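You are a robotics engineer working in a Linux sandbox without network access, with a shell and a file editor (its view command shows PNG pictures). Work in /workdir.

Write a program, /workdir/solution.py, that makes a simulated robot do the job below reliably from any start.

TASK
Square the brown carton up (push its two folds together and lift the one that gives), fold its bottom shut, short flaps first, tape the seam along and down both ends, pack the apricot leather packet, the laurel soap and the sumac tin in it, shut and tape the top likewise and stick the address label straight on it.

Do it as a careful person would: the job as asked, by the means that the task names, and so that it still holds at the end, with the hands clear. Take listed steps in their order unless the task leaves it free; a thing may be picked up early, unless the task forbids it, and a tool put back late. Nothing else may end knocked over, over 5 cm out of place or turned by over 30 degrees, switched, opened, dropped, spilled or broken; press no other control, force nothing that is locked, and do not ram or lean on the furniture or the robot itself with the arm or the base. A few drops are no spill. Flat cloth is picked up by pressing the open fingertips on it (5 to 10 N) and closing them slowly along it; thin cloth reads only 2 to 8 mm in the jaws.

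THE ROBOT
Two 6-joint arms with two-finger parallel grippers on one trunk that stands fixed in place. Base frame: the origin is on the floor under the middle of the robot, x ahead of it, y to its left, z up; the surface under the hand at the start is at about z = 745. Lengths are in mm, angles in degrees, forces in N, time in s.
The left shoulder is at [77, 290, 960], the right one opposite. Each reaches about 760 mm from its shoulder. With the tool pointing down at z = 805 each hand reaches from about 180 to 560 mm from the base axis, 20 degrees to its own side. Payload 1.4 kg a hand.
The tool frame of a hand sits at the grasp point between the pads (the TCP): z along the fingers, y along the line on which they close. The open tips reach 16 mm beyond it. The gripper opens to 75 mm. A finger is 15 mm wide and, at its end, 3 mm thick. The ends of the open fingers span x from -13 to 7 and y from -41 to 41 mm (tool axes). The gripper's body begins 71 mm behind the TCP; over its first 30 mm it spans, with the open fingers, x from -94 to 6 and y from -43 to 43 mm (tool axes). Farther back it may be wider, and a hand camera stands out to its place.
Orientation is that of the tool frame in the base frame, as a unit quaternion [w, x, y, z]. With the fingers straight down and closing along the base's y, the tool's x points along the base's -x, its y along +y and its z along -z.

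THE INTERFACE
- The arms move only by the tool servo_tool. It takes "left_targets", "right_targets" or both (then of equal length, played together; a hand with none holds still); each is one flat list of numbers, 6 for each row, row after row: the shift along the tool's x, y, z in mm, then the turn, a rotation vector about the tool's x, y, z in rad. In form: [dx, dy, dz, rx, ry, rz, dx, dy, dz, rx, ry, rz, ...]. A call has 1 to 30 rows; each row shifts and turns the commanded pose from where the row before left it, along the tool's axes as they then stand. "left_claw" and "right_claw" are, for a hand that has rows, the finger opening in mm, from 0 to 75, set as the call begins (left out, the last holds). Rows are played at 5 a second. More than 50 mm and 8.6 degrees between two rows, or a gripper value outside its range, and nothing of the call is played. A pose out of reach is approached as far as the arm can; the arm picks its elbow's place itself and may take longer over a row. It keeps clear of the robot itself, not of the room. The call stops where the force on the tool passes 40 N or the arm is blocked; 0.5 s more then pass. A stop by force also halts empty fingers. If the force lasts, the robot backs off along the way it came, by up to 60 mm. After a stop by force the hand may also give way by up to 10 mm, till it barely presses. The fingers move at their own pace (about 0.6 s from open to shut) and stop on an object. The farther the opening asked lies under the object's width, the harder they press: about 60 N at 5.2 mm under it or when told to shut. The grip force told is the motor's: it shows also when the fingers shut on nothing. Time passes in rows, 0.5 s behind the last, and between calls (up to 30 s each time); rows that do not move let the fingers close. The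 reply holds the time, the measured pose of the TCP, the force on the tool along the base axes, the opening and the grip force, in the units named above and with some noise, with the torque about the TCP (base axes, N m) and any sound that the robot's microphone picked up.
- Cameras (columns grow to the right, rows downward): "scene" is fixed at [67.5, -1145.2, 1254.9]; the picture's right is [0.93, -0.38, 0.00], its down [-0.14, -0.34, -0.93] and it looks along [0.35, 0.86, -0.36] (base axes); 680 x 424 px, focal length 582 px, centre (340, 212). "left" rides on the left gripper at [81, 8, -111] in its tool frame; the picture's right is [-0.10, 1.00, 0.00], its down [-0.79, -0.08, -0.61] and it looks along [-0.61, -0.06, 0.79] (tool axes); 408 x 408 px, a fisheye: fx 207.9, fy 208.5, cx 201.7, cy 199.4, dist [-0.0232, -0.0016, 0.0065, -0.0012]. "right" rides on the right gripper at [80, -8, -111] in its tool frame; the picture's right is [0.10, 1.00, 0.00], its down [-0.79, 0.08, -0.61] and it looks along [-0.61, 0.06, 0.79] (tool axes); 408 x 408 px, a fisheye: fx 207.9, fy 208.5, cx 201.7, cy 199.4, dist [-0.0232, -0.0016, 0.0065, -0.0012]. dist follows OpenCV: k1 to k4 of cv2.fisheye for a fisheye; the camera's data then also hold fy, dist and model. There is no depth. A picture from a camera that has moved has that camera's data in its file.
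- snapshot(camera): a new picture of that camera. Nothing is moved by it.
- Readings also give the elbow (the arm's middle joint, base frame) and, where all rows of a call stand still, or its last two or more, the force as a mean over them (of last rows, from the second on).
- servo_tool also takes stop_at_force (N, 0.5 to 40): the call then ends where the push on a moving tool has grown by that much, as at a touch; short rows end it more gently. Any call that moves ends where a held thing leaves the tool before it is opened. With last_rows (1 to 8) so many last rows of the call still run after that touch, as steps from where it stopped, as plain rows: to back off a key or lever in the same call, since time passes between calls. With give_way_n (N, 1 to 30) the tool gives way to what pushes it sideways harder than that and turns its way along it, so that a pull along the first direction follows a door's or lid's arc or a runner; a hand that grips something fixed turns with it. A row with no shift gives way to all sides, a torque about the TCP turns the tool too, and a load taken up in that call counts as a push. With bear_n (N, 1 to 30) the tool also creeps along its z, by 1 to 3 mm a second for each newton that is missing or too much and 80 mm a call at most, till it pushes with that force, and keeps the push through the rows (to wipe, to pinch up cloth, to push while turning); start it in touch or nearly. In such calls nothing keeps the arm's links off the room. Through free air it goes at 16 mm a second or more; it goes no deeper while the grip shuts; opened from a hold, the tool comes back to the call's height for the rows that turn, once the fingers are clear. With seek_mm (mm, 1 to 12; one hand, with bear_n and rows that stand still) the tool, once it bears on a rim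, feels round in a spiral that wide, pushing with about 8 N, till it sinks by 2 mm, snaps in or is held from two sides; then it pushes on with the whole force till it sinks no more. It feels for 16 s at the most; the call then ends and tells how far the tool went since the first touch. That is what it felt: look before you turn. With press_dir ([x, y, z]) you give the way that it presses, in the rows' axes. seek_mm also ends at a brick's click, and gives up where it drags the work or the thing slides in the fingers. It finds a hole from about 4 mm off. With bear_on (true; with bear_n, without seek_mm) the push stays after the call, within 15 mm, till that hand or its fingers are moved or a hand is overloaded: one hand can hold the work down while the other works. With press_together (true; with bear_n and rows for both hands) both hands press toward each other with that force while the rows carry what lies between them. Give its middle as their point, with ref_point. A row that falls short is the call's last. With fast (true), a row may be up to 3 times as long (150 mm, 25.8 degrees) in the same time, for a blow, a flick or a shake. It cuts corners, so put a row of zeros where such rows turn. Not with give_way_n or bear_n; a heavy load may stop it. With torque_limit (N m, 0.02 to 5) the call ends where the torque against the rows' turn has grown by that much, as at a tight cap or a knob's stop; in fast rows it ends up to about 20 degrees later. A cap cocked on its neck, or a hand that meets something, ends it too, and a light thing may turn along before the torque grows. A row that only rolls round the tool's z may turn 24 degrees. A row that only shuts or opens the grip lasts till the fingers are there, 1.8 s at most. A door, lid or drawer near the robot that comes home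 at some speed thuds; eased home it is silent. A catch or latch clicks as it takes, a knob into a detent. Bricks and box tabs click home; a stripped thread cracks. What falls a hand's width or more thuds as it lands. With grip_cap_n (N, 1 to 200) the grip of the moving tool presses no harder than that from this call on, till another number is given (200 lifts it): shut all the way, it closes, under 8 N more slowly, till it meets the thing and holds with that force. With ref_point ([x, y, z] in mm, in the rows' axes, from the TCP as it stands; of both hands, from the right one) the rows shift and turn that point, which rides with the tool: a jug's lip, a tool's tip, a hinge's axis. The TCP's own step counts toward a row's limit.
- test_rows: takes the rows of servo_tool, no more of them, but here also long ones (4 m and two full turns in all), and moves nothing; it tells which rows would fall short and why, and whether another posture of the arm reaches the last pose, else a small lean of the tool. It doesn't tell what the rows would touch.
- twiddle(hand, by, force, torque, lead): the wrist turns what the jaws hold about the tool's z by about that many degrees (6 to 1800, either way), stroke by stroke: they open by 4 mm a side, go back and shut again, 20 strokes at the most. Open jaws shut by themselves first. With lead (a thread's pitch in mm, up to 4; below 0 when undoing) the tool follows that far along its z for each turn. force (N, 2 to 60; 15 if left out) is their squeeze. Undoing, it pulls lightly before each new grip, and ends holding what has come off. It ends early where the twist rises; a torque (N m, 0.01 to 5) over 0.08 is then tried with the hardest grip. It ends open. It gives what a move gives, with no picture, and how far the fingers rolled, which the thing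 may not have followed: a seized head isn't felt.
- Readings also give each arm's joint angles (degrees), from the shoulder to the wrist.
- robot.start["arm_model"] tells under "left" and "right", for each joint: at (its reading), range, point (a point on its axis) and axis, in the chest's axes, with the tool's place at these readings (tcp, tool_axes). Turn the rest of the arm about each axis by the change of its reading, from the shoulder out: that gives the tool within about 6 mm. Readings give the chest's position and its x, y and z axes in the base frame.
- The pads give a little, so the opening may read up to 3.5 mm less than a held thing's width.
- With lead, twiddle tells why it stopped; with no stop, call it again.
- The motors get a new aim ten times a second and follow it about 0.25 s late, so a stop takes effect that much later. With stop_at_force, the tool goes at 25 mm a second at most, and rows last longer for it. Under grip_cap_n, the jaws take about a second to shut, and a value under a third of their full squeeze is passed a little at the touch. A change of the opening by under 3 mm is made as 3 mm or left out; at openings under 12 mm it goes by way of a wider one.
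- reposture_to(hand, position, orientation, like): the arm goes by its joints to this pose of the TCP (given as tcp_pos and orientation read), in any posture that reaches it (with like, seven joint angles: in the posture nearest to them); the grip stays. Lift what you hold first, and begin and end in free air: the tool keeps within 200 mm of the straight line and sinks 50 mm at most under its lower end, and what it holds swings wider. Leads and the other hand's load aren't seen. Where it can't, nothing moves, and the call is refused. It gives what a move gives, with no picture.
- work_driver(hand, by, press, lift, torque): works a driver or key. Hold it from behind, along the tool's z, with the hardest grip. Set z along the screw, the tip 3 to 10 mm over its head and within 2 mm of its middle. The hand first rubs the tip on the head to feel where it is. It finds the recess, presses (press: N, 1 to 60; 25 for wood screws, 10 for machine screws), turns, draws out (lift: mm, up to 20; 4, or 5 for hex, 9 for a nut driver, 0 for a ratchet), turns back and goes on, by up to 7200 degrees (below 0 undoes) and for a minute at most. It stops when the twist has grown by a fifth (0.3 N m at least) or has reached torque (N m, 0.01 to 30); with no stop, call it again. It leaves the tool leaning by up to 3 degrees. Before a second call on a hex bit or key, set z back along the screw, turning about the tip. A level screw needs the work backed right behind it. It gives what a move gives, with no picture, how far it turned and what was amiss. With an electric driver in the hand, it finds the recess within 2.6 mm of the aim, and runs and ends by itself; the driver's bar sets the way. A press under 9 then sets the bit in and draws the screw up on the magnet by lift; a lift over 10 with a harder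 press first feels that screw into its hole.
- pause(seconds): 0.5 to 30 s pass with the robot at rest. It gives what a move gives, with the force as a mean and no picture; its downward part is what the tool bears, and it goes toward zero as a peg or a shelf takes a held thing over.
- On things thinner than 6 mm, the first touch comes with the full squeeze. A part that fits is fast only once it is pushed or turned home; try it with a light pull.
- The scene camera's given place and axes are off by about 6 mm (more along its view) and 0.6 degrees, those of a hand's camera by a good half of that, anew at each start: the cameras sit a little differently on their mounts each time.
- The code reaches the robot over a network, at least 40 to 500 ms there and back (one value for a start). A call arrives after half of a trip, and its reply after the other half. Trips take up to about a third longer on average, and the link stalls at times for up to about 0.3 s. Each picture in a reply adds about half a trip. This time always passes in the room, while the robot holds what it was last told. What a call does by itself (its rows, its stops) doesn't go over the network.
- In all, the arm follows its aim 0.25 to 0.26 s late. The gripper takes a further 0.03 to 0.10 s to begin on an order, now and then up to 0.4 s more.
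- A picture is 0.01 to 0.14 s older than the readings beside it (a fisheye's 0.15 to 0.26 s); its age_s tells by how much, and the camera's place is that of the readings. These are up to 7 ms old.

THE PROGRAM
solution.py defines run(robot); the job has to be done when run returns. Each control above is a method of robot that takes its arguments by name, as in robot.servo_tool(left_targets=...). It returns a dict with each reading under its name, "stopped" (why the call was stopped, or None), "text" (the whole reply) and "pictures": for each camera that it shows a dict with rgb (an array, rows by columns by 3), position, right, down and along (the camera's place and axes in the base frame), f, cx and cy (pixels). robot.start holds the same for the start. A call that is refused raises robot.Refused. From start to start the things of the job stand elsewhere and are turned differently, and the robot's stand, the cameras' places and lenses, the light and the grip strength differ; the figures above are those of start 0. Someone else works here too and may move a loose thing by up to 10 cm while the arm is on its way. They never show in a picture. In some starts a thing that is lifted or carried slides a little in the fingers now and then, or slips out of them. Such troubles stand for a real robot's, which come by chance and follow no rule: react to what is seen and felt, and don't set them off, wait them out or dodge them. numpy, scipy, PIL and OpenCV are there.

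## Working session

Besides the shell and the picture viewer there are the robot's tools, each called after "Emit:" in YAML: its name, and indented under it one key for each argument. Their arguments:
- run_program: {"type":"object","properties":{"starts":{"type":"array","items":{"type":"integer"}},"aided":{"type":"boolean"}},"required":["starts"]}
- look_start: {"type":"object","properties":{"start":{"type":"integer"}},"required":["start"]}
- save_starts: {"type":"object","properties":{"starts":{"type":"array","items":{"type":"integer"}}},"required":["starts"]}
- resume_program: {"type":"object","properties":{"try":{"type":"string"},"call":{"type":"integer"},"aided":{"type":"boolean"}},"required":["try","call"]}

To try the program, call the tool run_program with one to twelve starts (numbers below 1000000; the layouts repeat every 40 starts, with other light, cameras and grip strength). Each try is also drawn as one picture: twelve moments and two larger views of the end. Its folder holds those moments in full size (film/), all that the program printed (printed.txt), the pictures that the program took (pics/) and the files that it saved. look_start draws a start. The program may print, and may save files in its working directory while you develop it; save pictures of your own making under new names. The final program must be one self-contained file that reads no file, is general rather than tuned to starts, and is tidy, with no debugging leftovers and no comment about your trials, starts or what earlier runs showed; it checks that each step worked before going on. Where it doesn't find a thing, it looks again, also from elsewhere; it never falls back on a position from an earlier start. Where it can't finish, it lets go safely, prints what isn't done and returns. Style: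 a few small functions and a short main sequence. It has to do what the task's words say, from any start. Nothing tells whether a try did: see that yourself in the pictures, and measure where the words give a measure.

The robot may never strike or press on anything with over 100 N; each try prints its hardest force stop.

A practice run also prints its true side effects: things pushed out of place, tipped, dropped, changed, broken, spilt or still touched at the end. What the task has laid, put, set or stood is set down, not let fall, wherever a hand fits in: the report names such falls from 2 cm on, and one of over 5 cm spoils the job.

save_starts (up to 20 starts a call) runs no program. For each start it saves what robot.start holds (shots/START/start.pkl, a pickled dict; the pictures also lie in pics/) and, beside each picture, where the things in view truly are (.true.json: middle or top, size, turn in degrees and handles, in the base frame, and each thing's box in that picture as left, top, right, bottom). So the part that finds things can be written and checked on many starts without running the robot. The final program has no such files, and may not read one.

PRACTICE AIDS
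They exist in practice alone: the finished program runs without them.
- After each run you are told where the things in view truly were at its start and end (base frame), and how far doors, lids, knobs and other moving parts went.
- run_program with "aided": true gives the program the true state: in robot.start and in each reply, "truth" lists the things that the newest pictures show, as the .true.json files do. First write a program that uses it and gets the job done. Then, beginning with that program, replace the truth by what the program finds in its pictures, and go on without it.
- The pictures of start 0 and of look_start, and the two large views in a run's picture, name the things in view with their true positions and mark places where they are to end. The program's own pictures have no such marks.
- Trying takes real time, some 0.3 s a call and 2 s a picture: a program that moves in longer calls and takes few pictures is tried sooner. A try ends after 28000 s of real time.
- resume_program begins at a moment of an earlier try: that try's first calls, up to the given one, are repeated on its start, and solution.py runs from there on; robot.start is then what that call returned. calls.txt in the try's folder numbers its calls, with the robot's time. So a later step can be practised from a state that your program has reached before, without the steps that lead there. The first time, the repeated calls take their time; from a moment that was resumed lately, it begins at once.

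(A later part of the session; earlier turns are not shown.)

```bash
cd /workdir; ls; wc -l src/*.py
```

```text
dev
pics
runs
shots
solution.py
src
start0
v
  616 src/a_core.py
  178 src/c_vision.py
   86 src/d_survey.py
   44 src/e_carton.py
  213 src/f_square.py
  154 src/g_fold.py
  206 src/h_tape.py
   95 src/i_turn.py
  104 src/j_pack.py
  121 src/k_label.py
 1817 total
```

```bash
cd /workdir; cat src/a_core.py
```

```text
"""Erects a flat carton, tapes its bottom, packs it, tapes its top and labels it."""
import contextlib
import functools
import itertools
import re

import cv2
import numpy as np
from scipy.optimize import least_squares
from scipy.spatial.transform import Rotation

SIDES = ("left", "right")
TABLE = 745.0
UP = np.array([0.0, 0.0, 1.0])
DOWN = np.diag([-1.0, 1.0, -1.0])
REST = [-12, 5, 95, 62, 90, 0]


class Trouble(Exception):
    """A step did not work."""


class Dropped(Trouble):
    """What a hand held has slipped out of it."""


# ---------------------------------------------------------------- geometry

def unit(v):
    v = np.asarray(v, float)
    return v / np.linalg.norm(v)


def turn(axis, degrees):
    return cv2.Rodrigues(unit(axis) * np.radians(degrees))[0]


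def rx(degrees):
    return turn([1, 0, 0], degrees)


def ry(degrees):
    return turn([0, 1, 0], degrees)


def rz(degrees):
    return turn([0, 0, 1], degrees)


def pose(p=(0, 0, 0), R=np.eye(3)):
    T = np.eye(4)
    T[:3, :3], T[:3, 3] = R, p
    return T


def inv(T):
    return pose(-T[:3, :3].T @ T[:3, 3], T[:3, :3].T)


def at(T, points):
    return np.asarray(points, float) @ T[:3, :3].T + T[:3, 3]


def shifted(T, by):
    return pose(T[:3, 3] + by, T[:3, :3])


def rotvec(R):
    return Rotation.from_matrix(R).as_rotvec()


def nudged(T, x):
    """T turned by x[:3] (degrees) and shifted by x[3:], both in its own axes."""
    return T @ pose(x[3:6], cv2.Rodrigues(np.radians(x[:3]))[0])


def blend(A, B, s):
    spin = cv2.Rodrigues(s * rotvec(A[:3, :3].T @ B[:3, :3]))[0]
    return pose(A[:3, 3] + s * (B[:3, 3] - A[:3, 3]), A[:3, :3] @ spin)


def gap(A, B):
    """Distance (mm) and angle (degrees) between two poses."""
    return np.linalg.norm(A[:3, 3] - B[:3, 3]), np.degrees(np.linalg.norm(rotvec(A[:3, :3].T @ B[:3, :3])))


def axes(z, x):
    """The rotation with this z axis, and its x axis as near to x as can be."""
    z = unit(z)
    x = unit(np.asarray(x, float) - z * np.dot(z, x))
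    return np.column_stack([x, np.cross(z, x), z])


def heading(v):
    return np.degrees(np.arctan2(v[1], v[0]))


def wrap(degrees, period=360):
    return (degrees + period / 2) % period - period / 2


def block(T, *size):
    """An obstacle: the pose of its middle and its half sizes."""
    return T, np.array(size) / 2


def hand(bearing, tilt, roll=0):
    """A hand that points down, is rolled, and is then tilted to point toward the bearing."""
    return rz(bearing) @ ry(-tilt) @ rz(roll) @ DOWN


def tilt_for(side, p):
    """How far a hand has to be tilted to reach a place near the table with some ease."""
    return np.interp(np.linalg.norm(p[:2] - [60, 300 if side == "left" else -300]), [440, 620], [5, 38])


def tip(p, R, x=-1.0, y=0.0):
    """The pose of a hand whose fingertips are at p."""
    return pose(np.asarray(p, float) - R @ [x, y, 16], R)


def back(T, distance):
    return T @ pose([0, 0, -distance])


def other(side):
    return SIDES[side == "left"]


# ---------------------------------------------------------------- arms

class Arm:
    """Kinematics of one arm, with the difference between its motors and its links."""

    JOINTS = [0, 1, 3, 4, 5, 6]
    FLEX = np.array([0, 0.055, 0.055, 0.27, 0.44, 0])  # degrees per N m
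    PLAY = np.array([0, 0, 0, 0.09, 0.08, 0])
    LAG = np.array([0.12, 0.04, 0.02, 0.02, 0.04, 0.05])  # of the links behind the motors
    GIVE = np.degrees(1 / np.array([80, 80, 80, 10, 10, 10]))  # of the motors, in degrees per N m
    DRAG = np.array([0.12, 0.4, 0.25, 0.25, 0.25, 0.18])  # by how many degrees friction holds each joint back
    FINGER = [(-1, 0, 10, 6), (-6, 1, -4, 10), (-10, 2, -22, 13), (-30, 3, -24, 11), (-15, 8, -46, 18),
              (-50, 4, -46, 15)]

    def __init__(self, start, side):
        model = start["arm_model"][side]
        self.side = side
        self.zero, self.range, self.point, self.axis = (
            np.array(model[key], float)[self.JOINTS] for key in ("at", "range", "point", "axis"))
        self.axis /= np.linalg.norm(self.axis, axis=1, keepdims=True)
        self.twist = np.zeros((6, 4, 4))
        self.twist[:, :3, :3] = np.cross(np.eye(3), self.axis[:, None])
        self.twist[:, :3, 3] = np.cross(self.point, self.axis)
        self.tool = pose(model["tcp"], axes(model["tool_axes"][2], model["tool_axes"][0]))
        self.chest = pose(start["chest position"], axes(start["chest axes"][2], start["chest axes"][0]))
        self.offset = np.zeros(6)
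        self.mount = np.zeros(6)
        self.rise = 0.0
        self.tint = np.zeros(3)
        self.carry()
        self.reread(start)

    def carry(self, weight=0.0, centre=(0, 0, 0), contact=(0, 0, 0), load=()):
        """Tells what the hand holds: its weight, and in the tool's axes its centre, pushing point and spheres."""
        self.weight, self.centre, self.contact, self.load = weight, centre, contact, list(load)

    def chain(self, q):
        """The tool's pose, and a point and the direction of every joint's axis; q may hold many postures."""
        angles = np.radians(q - self.zero)[..., None, None]
        links = np.eye(4) + np.sin(angles) * self.twist + (1 - np.cos(angles)) * (self.twist @ self.twist)
        frames = [self.chest @ links[..., 0, :, :]]
        for i in range(1, 6):
            frames.append(frames[-1] @ links[..., i, :, :])
        frames = np.stack(frames, -3)
        points = (frames[..., :3, :3] @ self.point[..., None])[..., 0] + frames[..., :3, 3]
        return frames[..., 5, :, :] @ self.tool, points, (frames[..., :3, :3] @ self.axis[..., None])[..., 0]

    def balls(self, q):
        """Centres and radii of spheres that cover the hand, what it holds and the arm."""
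        F, p, dirs = self.chain(np.atleast_2d(q))
        hand = [(81, 8 if self.side == "left" else -8, -111, 23), (20, 0, -118, 10), (45, 0, -116, 10)]
        hand += [(-44, 0, z, 32) for z in (-100, -130, -166)]
        hand += [(x, y, -72, 24) for x in (-18, -45, -73) for y in (-21, 21)]
        hand += [(x, k * (self.width / 2 + y), z, r) for k in (-1, 1) for x, y, z, r in self.FINGER]
        hand = np.array(hand + self.load)
        centres = [hand[:, :3] @ F[:, :3, :3].transpose(0, 2, 1) + F[:, None, :3, 3], p[:, 4:5] + 10 * dirs[:, 4:5],
                   np.linspace(p[:, 3], p[:, 2], 7, axis=1), np.linspace(p[:, 2], p[:, 1], 6, axis=1)[:, :4]]
        return np.concatenate(centres, 1), np.r_[hand[:, 3], 36, 38, [35] * 6, [43] * 4]

    def hull(self, q):
        """Like balls, with the corners and motor housings that the servo keeps clear of the other arm."""
        (F, p, dirs), (centres, radii) = self.chain(np.atleast_2d(q)), self.balls(q)
        corners = np.array(list(itertools.product((-10, -85), (-35, 35), (-61, -97))))
        bow = np.cross(p[:, 3] - p[:, 2], dirs[:, 2]) / 4.5
        more = [corners @ F[:, :3, :3].transpose(0, 2, 1) + F[:, None, :3, 3], p[:, 3:4], (p[:, 3:4] + p[:, 4:5]) / 2,
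                p[:, 4:5] + [[-28], [30]] * dirs[:, 4:5], np.linspace(p[:, 3], p[:, 2] + bow, 6, axis=1)[:, 1:]]
        return np.concatenate([centres, *more], 1), np.r_[radii, [10] * 8, 54, 42, 43, 43, [47] * 5]

    def fk(self, q):
        return self.chain(q)[0]

    def limits(self):
        return (self.range + self.offset[:, None] + [2.5, -2.5]).T

    def ik(self, T, q):
        """Joint angles for the pose, starting from q, and by how much they miss it."""
        low, high = self.limits()
        for _ in range(40):
            F, points, dirs = self.chain(q)
            miss = np.r_[T[:3, 3] - F[:3, 3], 200 * cv2.Rodrigues(T[:3, :3] @ F[:3, :3].T)[0].ravel()]
            if np.linalg.norm(miss) < 0.1:
                break
            J = np.vstack([np.cross(dirs, F[:3, 3] - points).T, 200 * dirs.T])
            step = np.degrees(np.linalg.solve(J.T @ J + 20 * np.eye(6), J.T @ miss))
            q, before = np.clip(q + step * min(1, 25 / np.abs(step).max()), low, high), q
            if np.abs(q - before).max() < 0.003:
                break
        return q, np.linalg.norm(miss)

    def reach(self, T):
        """Like ik, from the present posture or else from one of some usual ones."""
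        best = self.ik(T, self.q)
        for roll in (0.0, 90.0, -90.0):
            if best[1] > 3:
                best = min(best, self.ik(T, np.array([20, 10, 90, 50, 90, roll])), key=lambda pair: pair[1])
        return best

    def sag(self, q):
        """How far the links bend under their own weight, in degrees at each joint."""
        F, p, dirs = self.chain(q)
        centres = np.array([(p[1] + p[2]) / 2, (p[2] + p[3]) / 2, p[4], p[5], at(F, [-44, 0, -100])])
        weights = np.outer([1.5, 1.0, 0.45, 0.4, 0.6], -9.81e-3 * UP)
        torque = np.array([np.cross(centres[max(j - 1, 0):] - p[j], weights[max(j - 1, 0):]).sum(0) @ dirs[j]
                           for j in range(6)])
        return self.FLEX * torque + self.PLAY * np.tanh(torque / 0.08)

    def read(self, reply):
        w, x, y, z = reply[self.side + "_orientation"]
        self.told = pose(reply[self.side + "_tcp_pos"] + self.rise * UP, Rotation.from_quat([x, y, z, w]).as_matrix())
        self.motors = np.array(reply[self.side + "_joint angles"], float)[self.JOINTS]
        self.force = np.array(reply.get(self.side + "_mean force", reply[self.side + "_wrist_force"]), float)
        self.width = reply[self.side + "_grip_width"]

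    def reread(self, reply):
        """Takes the measured pose as the commanded one, as the robot does after a stop."""
        self.read(reply)
        self.sent, self.aim, self.push, self.sense = self.told, self.motors, np.zeros(3), np.zeros(6)
        self.rebase()

    def lift(self, by):
        """Raises the frame in which true poses are told."""
        self.rise += by
        self.chest, self.told, self.sent = (shifted(T, by * UP) for T in (self.chest, self.told, self.sent))
        self.rebase()

    def rebase(self):
        self.q = self.links() + self.offset
        self.goal = self.true()

    def strain(self):
        """The torque that each motor gives beyond the arm's own weight and friction."""
        return (self.aim - self.motors - self.sense * self.DRAG) / self.GIVE

    def links(self):
        return self.motors + self.sag(self.motors) - self.FLEX * self.strain() - self.LAG * self.sense

    def true(self):
        """Where the tool really is."""
        return self.fk(self.links() + self.offset) @ inv(self.fk(self.motors)) @ self.told

    def felt(self):
        """The force that the hand exerts, from how far its motors lag."""
        F, points, dirs = self.chain(self.links() + self.offset)
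        torque = self.strain() - np.cross(dirs, at(F, self.centre) - points) @ (self.weight * UP) / 1000
        trust = self.GIVE / self.DRAG
        levers = np.cross(dirs, at(F, self.contact) - points) / 1000
        return np.linalg.lstsq(levers * trust[:, None], torque * trust, rcond=None)[0]

    def bearing(self, p):
        """The direction in which a place lies from this arm's shoulder."""
        return heading(np.asarray(p)[:2] - self.point[0, :2])

    def aim_for(self, row):
        """The motors' aim for a row: the links' angles, the tool's push and the way each joint is turning."""
        q, push, sense = np.split(row, [6, 9])
        F, points, dirs = self.chain(q)
        torque = sum(np.cross(dirs, at(F, point) - points) @ force / 1000
                     for point, force in ((self.contact, push), (self.centre, self.weight * UP)))
        return q - self.offset - self.sag(q) + torque * (self.GIVE + self.FLEX) + sense * (self.DRAG + self.LAG)

    def order(self, row):
        return self.fk(self.aim_for(row))

    def row(self):
        return np.r_[self.q, self.push, self.sense]


class Robot:
    """Moves the hands through true poses."""

    def __init__(self, robot):
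        self.robot = robot
        self.arm = {side: Arm(robot.start, side) for side in SIDES}
        self.reply = robot.start
        self.known = {}
        self.heard = ""
        self.room = {"table": [block(pose([600, 0, TABLE - 100]), 1000, 2000, 200)],
                     "trunk": [block(pose([0, 0, 785]), 330, 1000, 200)]}

    def spaces(self, points, without=()):
        """The distance of each point from the nearest thing in the room."""
        T, half = map(np.array, zip(*[b for name, parts in self.room.items() if name not in without for b in parts]))
        out = np.abs((points.reshape(-1, 3) - T[:, None, :3, 3]) @ T[:, :3, :3]) - half[:, None]
        apart = np.linalg.norm(np.maximum(out, 0), axis=-1) + np.minimum(out.max(-1), 0)
        return apart.min(0).reshape(points.shape[:-1])

    def apart(self, side, q):
        """For each posture, the least room between this arm and the other."""
        (centres, radii), arm = self.arm[side].hull(q), self.arm[other(side)]
        others, widths = arm.hull(arm.q)
        return (np.linalg.norm(centres[:, :, None] - others[0], axis=-1) - radii[:, None] - widths).min((1, 2)) - 5

    def clearance(self, side, q, without=()):
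        """For each posture, the least room between this arm and the things or the other arm."""
        centres, radii = self.arm[side].balls(q)
        room = (self.spaces(centres, without) - radii).min(1)
        return room if other(side) in without else np.minimum(room, self.apart(side, q))

    def ease(self, side, poses, without=()):
        """How well the hand gets through the poses: its least room in mm, less where joints near their limits."""
        arm, rows = self.arm[side], []
        for T in poses:
            q, miss = arm.ik(T, rows[-1]) if rows else arm.reach(T)
            if miss > 3:
                return -40 - miss
            rows.append(q)
        low, high = arm.limits()
        low[2] = 14
        return min(self.clearance(side, np.array(rows), without).min(), 3 * np.minimum(rows - low, high - rows).min())

    def choose(self, side, ways, without=(), enough=20, least=0):
        """The first of the ways (lists of poses) that has room enough, else the one with the most."""
        best = (least, None)
        for way in ways:
            best = max(best, (self.ease(side, way, without), way), key=lambda pair: pair[0])
            if best[0] >= enough:
                break
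        if best[1] is None:
            raise Trouble(f"the {side} hand has no room to work")
        return best[1]

    def route(self, side, end, margin=22):
        """Postures that lead the arm to the end posture, clear of everything."""
        arm, rng = self.arm[side], np.random.default_rng(0)
        s = np.linspace(0, 1, 41)
        ends = self.clearance(side, np.array([arm.q, end])) - 1
        need = np.minimum(margin, np.minimum(ends[0] + 60 * s, ends[1] + 60 * (1 - s)))
        waves = np.sin(np.outer(s, [1, 2, 3]) * np.pi)
        best, bends, (low, high) = (np.inf, None, None), np.zeros((3, 6)), arm.limits()
        low[2] = min(30, arm.q[2], end[2])
        spare = np.minimum(3 * waves[:, :1], 1) * (3 + arm.weight * np.array([0, 0, 0, 2, 2, 1]))
        for n in range(1500):
            trial = bends + min(n, 1) * rng.normal(0, rng.choice([2, 6, 16]), (3, 6)) / [[1], [2], [3]]
            way = np.clip(np.linspace(arm.q, end, 41) + waves @ trial, low + spare, high - spare)
            lack = np.maximum(need - self.clearance(side, way), 0)
            cost = lack.sum() + 0.3 * np.linalg.norm(np.diff(way, axis=0), axis=1).sum()
            if cost < best[0]:
                best, bends = (cost, lack.max(), way), trial
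            if best[1] < 1 or best[1] < 5 and n > 200:
                break
        if best[1] > margin / 2:
            raise Trouble(f"the {side} hand finds no free way to {arm.fk(end)[:3, 3].round()}")
        count = int(np.abs(np.diff(best[2], axis=0)).max() * 40 / 7) + 2
        return [np.array([np.interp(t, s, joint) for joint in best[2].T]) for t in np.linspace(0, 1, count)[1:]]

    def go(self, side, to, claw=None, hold=0):
        """Brings one hand through free air to a pose or a posture."""
        if claw is not None and abs(claw - self.arm[side].width) > 3:
            self.grip(side, claw, 3)
        for _ in range(3):
            way = self.route(side, self.posture(side, to) if np.ndim(to) == 2 else np.array(to, float))
            if self.play({side: way + way[-1:] * hold}, {}):
                return self.resync(side)
        raise Trouble(f"the {side} hand was stopped on its way")

    def resync(self, side):
        """Rows are relative, and what the servo clips off one is lost; this names the hand's pose outright."""
        arm = self.arm[side]
        if gap(arm.true(), arm.goal)[0] > 4.5 + 2 * arm.weight:
            x, y, z, w = Rotation.from_matrix(arm.sent[:3, :3]).as_quat()
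            with contextlib.suppress(self.robot.Refused):
                arm.read(self.robot.reposture_to(hand=side, position=(arm.sent[:3, 3] - arm.rise * UP).tolist(),
                                                 orientation=[w, x, y, z], like=np.insert(arm.aim, 2, 0).tolist()))

    def meet(self, left, right, claws=(None, None)):
        """Brings both hands to their poses, one after the other; the right one makes way first if it has to."""
        if self.apart("left", self.posture("left", left))[0] < 30:
            self.go("right", REST)
        self.go("left", left, claws[0])
        self.go("right", right, claws[1])

    def move(self, left=None, right=None, speed=150, spin=38, hold=0, **options):
        """Moves along straight lines through the poses; tells whether it got to the end."""
        ways = {s: w if isinstance(w, list) else [w] for s, w in zip(SIDES, (left, right)) if w is not None}
        now = {s: self.arm[s].goal for s in ways}
        rows = {s: [] for s in ways}
        for i in range(max(map(len, ways.values()))):
            to = {s: w[min(i, len(w) - 1)] for s, w in ways.items()}
            n = int(np.ceil(max(5 * max(np.divide(gap(now[s], to[s]), (speed, spin))) for s in ways) - 0.01)) or 1
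            for s in ways:
                rows[s] += [blend(now[s], to[s], (k + 1) / n) for k in range(n)]
            now = to
        return self.play({s: self.solve(s, r + r[-1:] * hold) for s, r in rows.items()}, options)

    def solve(self, side, poses):
        arm, rows = self.arm[side], []
        q = arm.q
        for T in poses:
            q, miss = arm.ik(T, q)
            if miss > 12:
                raise Trouble(f"the {side} hand cannot reach {T[:3, 3].round()}")
            rows.append(q)
        return rows

    def swing(self, left=None, right=None, hold=0, **options):
        """Moves through free air by the joints, to poses or to joint angles."""
        ends = {s: self.posture(s, w) if np.ndim(w) == 2 else np.array(w, float)
                for s, w in zip(SIDES, (left, right)) if w is not None}
        n = int(max(np.abs(q - self.arm[s].q).max() for s, q in ends.items()) / 8) + 1
        return self.play({s: list(np.linspace(self.arm[s].q, q, n + 1)[1:]) + [q] * hold for s, q in ends.items()},
                         options)

    def posture(self, side, T):
        q, miss = self.arm[side].reach(T)
        if miss > 3:
            raise Trouble(f"the {side} hand cannot reach {T[:3, 3].round()}")
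        return q

    def play(self, rows, options):
        """Sends rows of joint angles, split into steps and calls that the servo accepts."""
        steps = {s: [] for s in rows}
        last = {s: (self.arm[s].row(), self.arm[s].sent) for s in rows}
        for s, angles in rows.items():
            arm = self.arm[s]
            pushes = np.linspace(arm.push, options.pop(s + "_push", arm.push), len(angles) + 1)
            senses = [arm.sense]
            for step in np.diff([arm.q, *angles], axis=0):
                senses.append(np.clip(senses[-1] + step / 0.12, -1, 1))
            rows[s] = np.hstack([angles, pushes[1:], senses[1:]])
        for row in zip(*rows.values()):
            ends = {s: (r, self.arm[s].order(r)) for s, r in zip(rows, row)}
            n = int(max(max(np.divide(gap(last[s][1], ends[s][1]), (46, 8))) for s in rows)) + 1
            for s in rows:
                between = np.linspace(last[s][0], ends[s][0], n + 1)[1:-1]
                steps[s] += [(r, self.arm[s].order(r)) for r in between] + [ends[s]]
            last = ends
        count = len(next(iter(steps.values())))
        return all(self.send({s: steps[s][first:first + 30] for s in rows}, options) for first in range(0, count, 30))

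    def send(self, steps, options):
        call = dict(options)
        for side, part in steps.items():
            poses = [self.arm[side].sent] + [T for _, T in part]
            call[side + "_targets"] = [float(v) for A, B in zip(poses, poses[1:]) for D in [inv(A) @ B]
                                       for v in (*D[:3, 3], *rotvec(D[:3, :3]))]
        self.reply = reply = self.robot.servo_tool(**call)
        self.heard += " ".join(re.findall(r"heard:.*", reply["text"]))
        short = re.findall(r"(\w+) hand out of reach[^\n]*?\(row (\d+):[^\n]*?short by ([\d.]+) mm", reply["text"])
        for side, arm in self.arm.items():
            arm.read(reply)
            if reply["stopped"]:
                arm.reread(reply)
            elif side in steps:
                k = int(short[0][1]) - 1 if short else len(steps[side]) - 1
                before = steps[side][k - 1] if k else (arm.row(), arm.sent)
                row, T = steps[side][k]
                lost = sum(float(mm) for hand, _, mm in short if hand == side) / (gap(before[1], T)[0] + 1e-6)
                row, arm.sent = row + min(lost, 1) * (before[0] - row), blend(T, before[1], min(lost, 1))
                arm.q, arm.push, arm.sense = np.split(row, [6, 9])
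                arm.goal, arm.aim = arm.fk(arm.q), arm.aim_for(row)
        for side in re.findall(r"(left|right) hand\): the held thing left", reply["stopped"] or ""):
            self.arm[side].carry()
            raise Dropped(f"what the {side} hand held has slipped out")
        return not (reply["stopped"] or short)

    def grip(self, side, width, rows=4, **options):
        self.move(**{side: self.arm[side].goal, side + "_claw": float(width)}, hold=rows - 1, **options)
        return self.arm[side].width

    def settle(self, side, T, within=1.5):
        """Moves to the pose in free air and makes up for the joints' friction."""
        arm = self.arm[side]
        self.move(**{side: T})
        for _ in range(2):
            off, tilt = gap(arm.true(), T)
            if off > within or tilt > 1:
                self.move(**{side: arm.goal @ inv(arm.true()) @ T})

    def look(self, name):
        picture = self.robot.snapshot(camera=name)["pictures"][name]
        return View(picture, self.arm.get(name), self.arm.values())


# ---------------------------------------------------------------- cameras

class View:
    """A picture with its camera; a hand's camera follows the arm's calibration."""

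    def __init__(self, picture, arm, arms):
        self.rgb = np.ascontiguousarray(picture["rgb"])
        self.f = np.array([picture["f"], picture.get("fy", picture["f"])])
        self.c = np.array([picture["cx"], picture["cy"]])
        self.k = np.r_[picture["dist"][::-1], 1] if picture.get("model") == "fisheye" else None
        self.T = pose(picture["position"], axes(picture["along"], picture["right"]))
        self.arm, self.balls = arm, [a.balls(a.links() + a.offset) for a in arms if a is not arm]
        self.covered = []
        if arm:
            self.q, self.opening = arm.links(), arm.width
            self.on_tool = inv(arm.fk(arm.motors)) @ shifted(self.T, arm.rise * UP)
            self.place()

    def place(self):
        self.hand = self.arm.fk(self.q + self.arm.offset)
        self.T = nudged(self.hand @ self.on_tool, self.arm.mount)

    def pixels(self, points):
        X = (np.asarray(points, float) - self.T[:3, 3]) @ self.T[:3, :3]
        if self.k is None:
            return X[..., :2] / np.maximum(X[..., 2:], 1e-3) * self.f + self.c
        r = np.linalg.norm(X[..., :2], axis=-1, keepdims=True) + 1e-9
        angle = np.minimum(np.arctan2(r, X[..., 2:]), 1.5)
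        return X[..., :2] / r * angle * np.polyval(self.k, angle ** 2) * self.f + self.c

    def bearings(self, uv):
        """Unit rays in the camera's own axes."""
        m = (np.asarray(uv, float) - self.c) / self.f
        r = np.linalg.norm(m, axis=-1, keepdims=True) + 1e-9
        angle = np.arctan(r) if self.k is None else r
        for _ in range(0 if self.k is None else 5):
            angle = r / np.polyval(self.k, angle ** 2)
        return np.concatenate([m / r * np.sin(angle), np.cos(angle)], -1)

    def on_level(self, uv, z):
        ray = self.bearings(uv) @ self.T[:3, :3].T
        return self.T[:3, 3] + ray * (z - self.T[2, 3]) / np.minimum(ray[..., 2:], -1e-3)

    def clear(self):
        """1 where the picture shows the room rather than the hand or the lens's rim."""
        mask = cv2.fillPoly(np.ones(self.rgb.shape[:2], np.uint8), self.covered, 0)
        for centres, radii in self.balls:
            far = np.linalg.norm(centres[0] - self.T[:3, 3], axis=1)
            for uv, r in zip(self.pixels(centres[0]), 1.1 * self.f[0] * radii / far):
                cv2.circle(mask, np.clip(uv, -999, 1999).astype(int).tolist(), int(r) + 1, 0, -1)
        if self.arm:
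            rows, cols = np.indices(mask.shape)
            mask[np.hypot(cols - self.c[0], rows - self.c[1]) > 212] = 0
            y = self.opening / 2
            parts = [[(x, s * w, z) for x, z, thick in ((9, 18, 6), (-15, 18, 6), (10, -66, 34), (-96, -66, 30))
                      for w in (y - 3, y + thick)] for s in (-1, 1)]
            parts.append([(x, w, z) for x in (12, -96) for w in (-48, 48) for z in (-60, -100)])
            parts.append([(x, w, z) for x in (-6, -80) for w in (-34, 34) for z in (-90, -200)])
            for corners in map(np.array, parts):
                cloud = np.linspace(corners[:, None], corners[None], 5).reshape(-1, 3)
                cv2.fillConvexPoly(mask, cv2.convexHull(self.pixels(at(self.hand, cloud)).astype(np.int32)), 0)
        return mask


# ---------------------------------------------------------------- calibration

def matched_rays(views):
    """Features seen in two views: the views' indices and the ray in each."""
    sift, found = cv2.SIFT_create(contrastThreshold=0.012, enable_precise_upscale=True), []
    for view in views:
        mask = cv2.erode(view.clear(), np.ones((9, 9), np.uint8))
        keys, d = sift.detectAndCompute(cv2.cvtColor(view.rgb, cv2.COLOR_RGB2GRAY), mask)
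        small = np.array([key.size < 9 for key in keys])
        found.append((view.bearings([key.pt for key in keys])[small], np.sqrt(d / d.sum(1, keepdims=True))[small]))
    out = []
    for i, (a, da) in enumerate(found):
        for j, (b, db) in enumerate(found[:i]):
            dist = np.sqrt(np.maximum(2 - 2 * da @ db.T, 0))
            k, two = dist.argmin(1), np.partition(dist, 1, axis=1)[:, :2]
            normal = np.cross(unit(views[j].T[:3, 3] - views[i].T[:3, 3]), a @ views[i].T[:3, :3].T)
            good = (two[:, 0] < 0.75 * two[:, 1]) & (dist.argmin(0)[k] == np.arange(len(k)))
            good &= np.abs((normal * (b[k] @ views[j].T[:3, :3].T)).sum(1)) < 0.25
            out += [(i, j, a[m], b[k[m]]) for m in np.flatnonzero(good)]
    return [np.array(column) for column in zip(*out)]


def calibrate(arms, views):
    """Fits the joints' offsets and the cameras' mounts so that the views agree with each other."""
    i, j, a, b = matched_rays(views)
    spread = np.tile([0.6, 0.3, 0.4, 1.5, 1.5, 4, 0.3, 0.3, 0.3, 3, 3, 6], 2)

    def misfit(x):
        for arm, values in zip(arms, (x * spread).reshape(2, 2, 6)):
            arm.offset, arm.mount = values
        for view in views:
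            view.place()
        T = np.array([view.T for view in views])
        ra, rb = np.einsum("nij,nj->ni", T[i, :3, :3], a), np.einsum("nij,nj->ni", T[j, :3, :3], b)
        na, nb = (np.cross(T[j, :3, 3] - T[i, :3, 3], r) for r in (ra, rb))
        return 208 * (na * rb).sum(1) / np.sqrt((na ** 2).sum(1) + (nb ** 2).sum(1))

    x = np.zeros(24)
    for scale in (12, 6, 3, 2, 1, 1, 0.6, 0.6, 0.6):
        r = misfit(x)
        J = np.column_stack([(misfit(x + 1e-3 * e) - r) / 1e-3 for e in np.eye(24)])
        step = np.zeros(24)
        for _ in range(6):
            w = 1 / (1 + ((r + J @ step) / scale) ** 2) / (3 * scale) ** 2
            step = -np.linalg.solve(J.T * w @ J + np.eye(24), J.T * w @ r + x)
        x += step
    agreeing = np.count_nonzero(np.abs(misfit(x)) < 1)
    for arm in arms:
        arm.rebase()
    return agreeing
```

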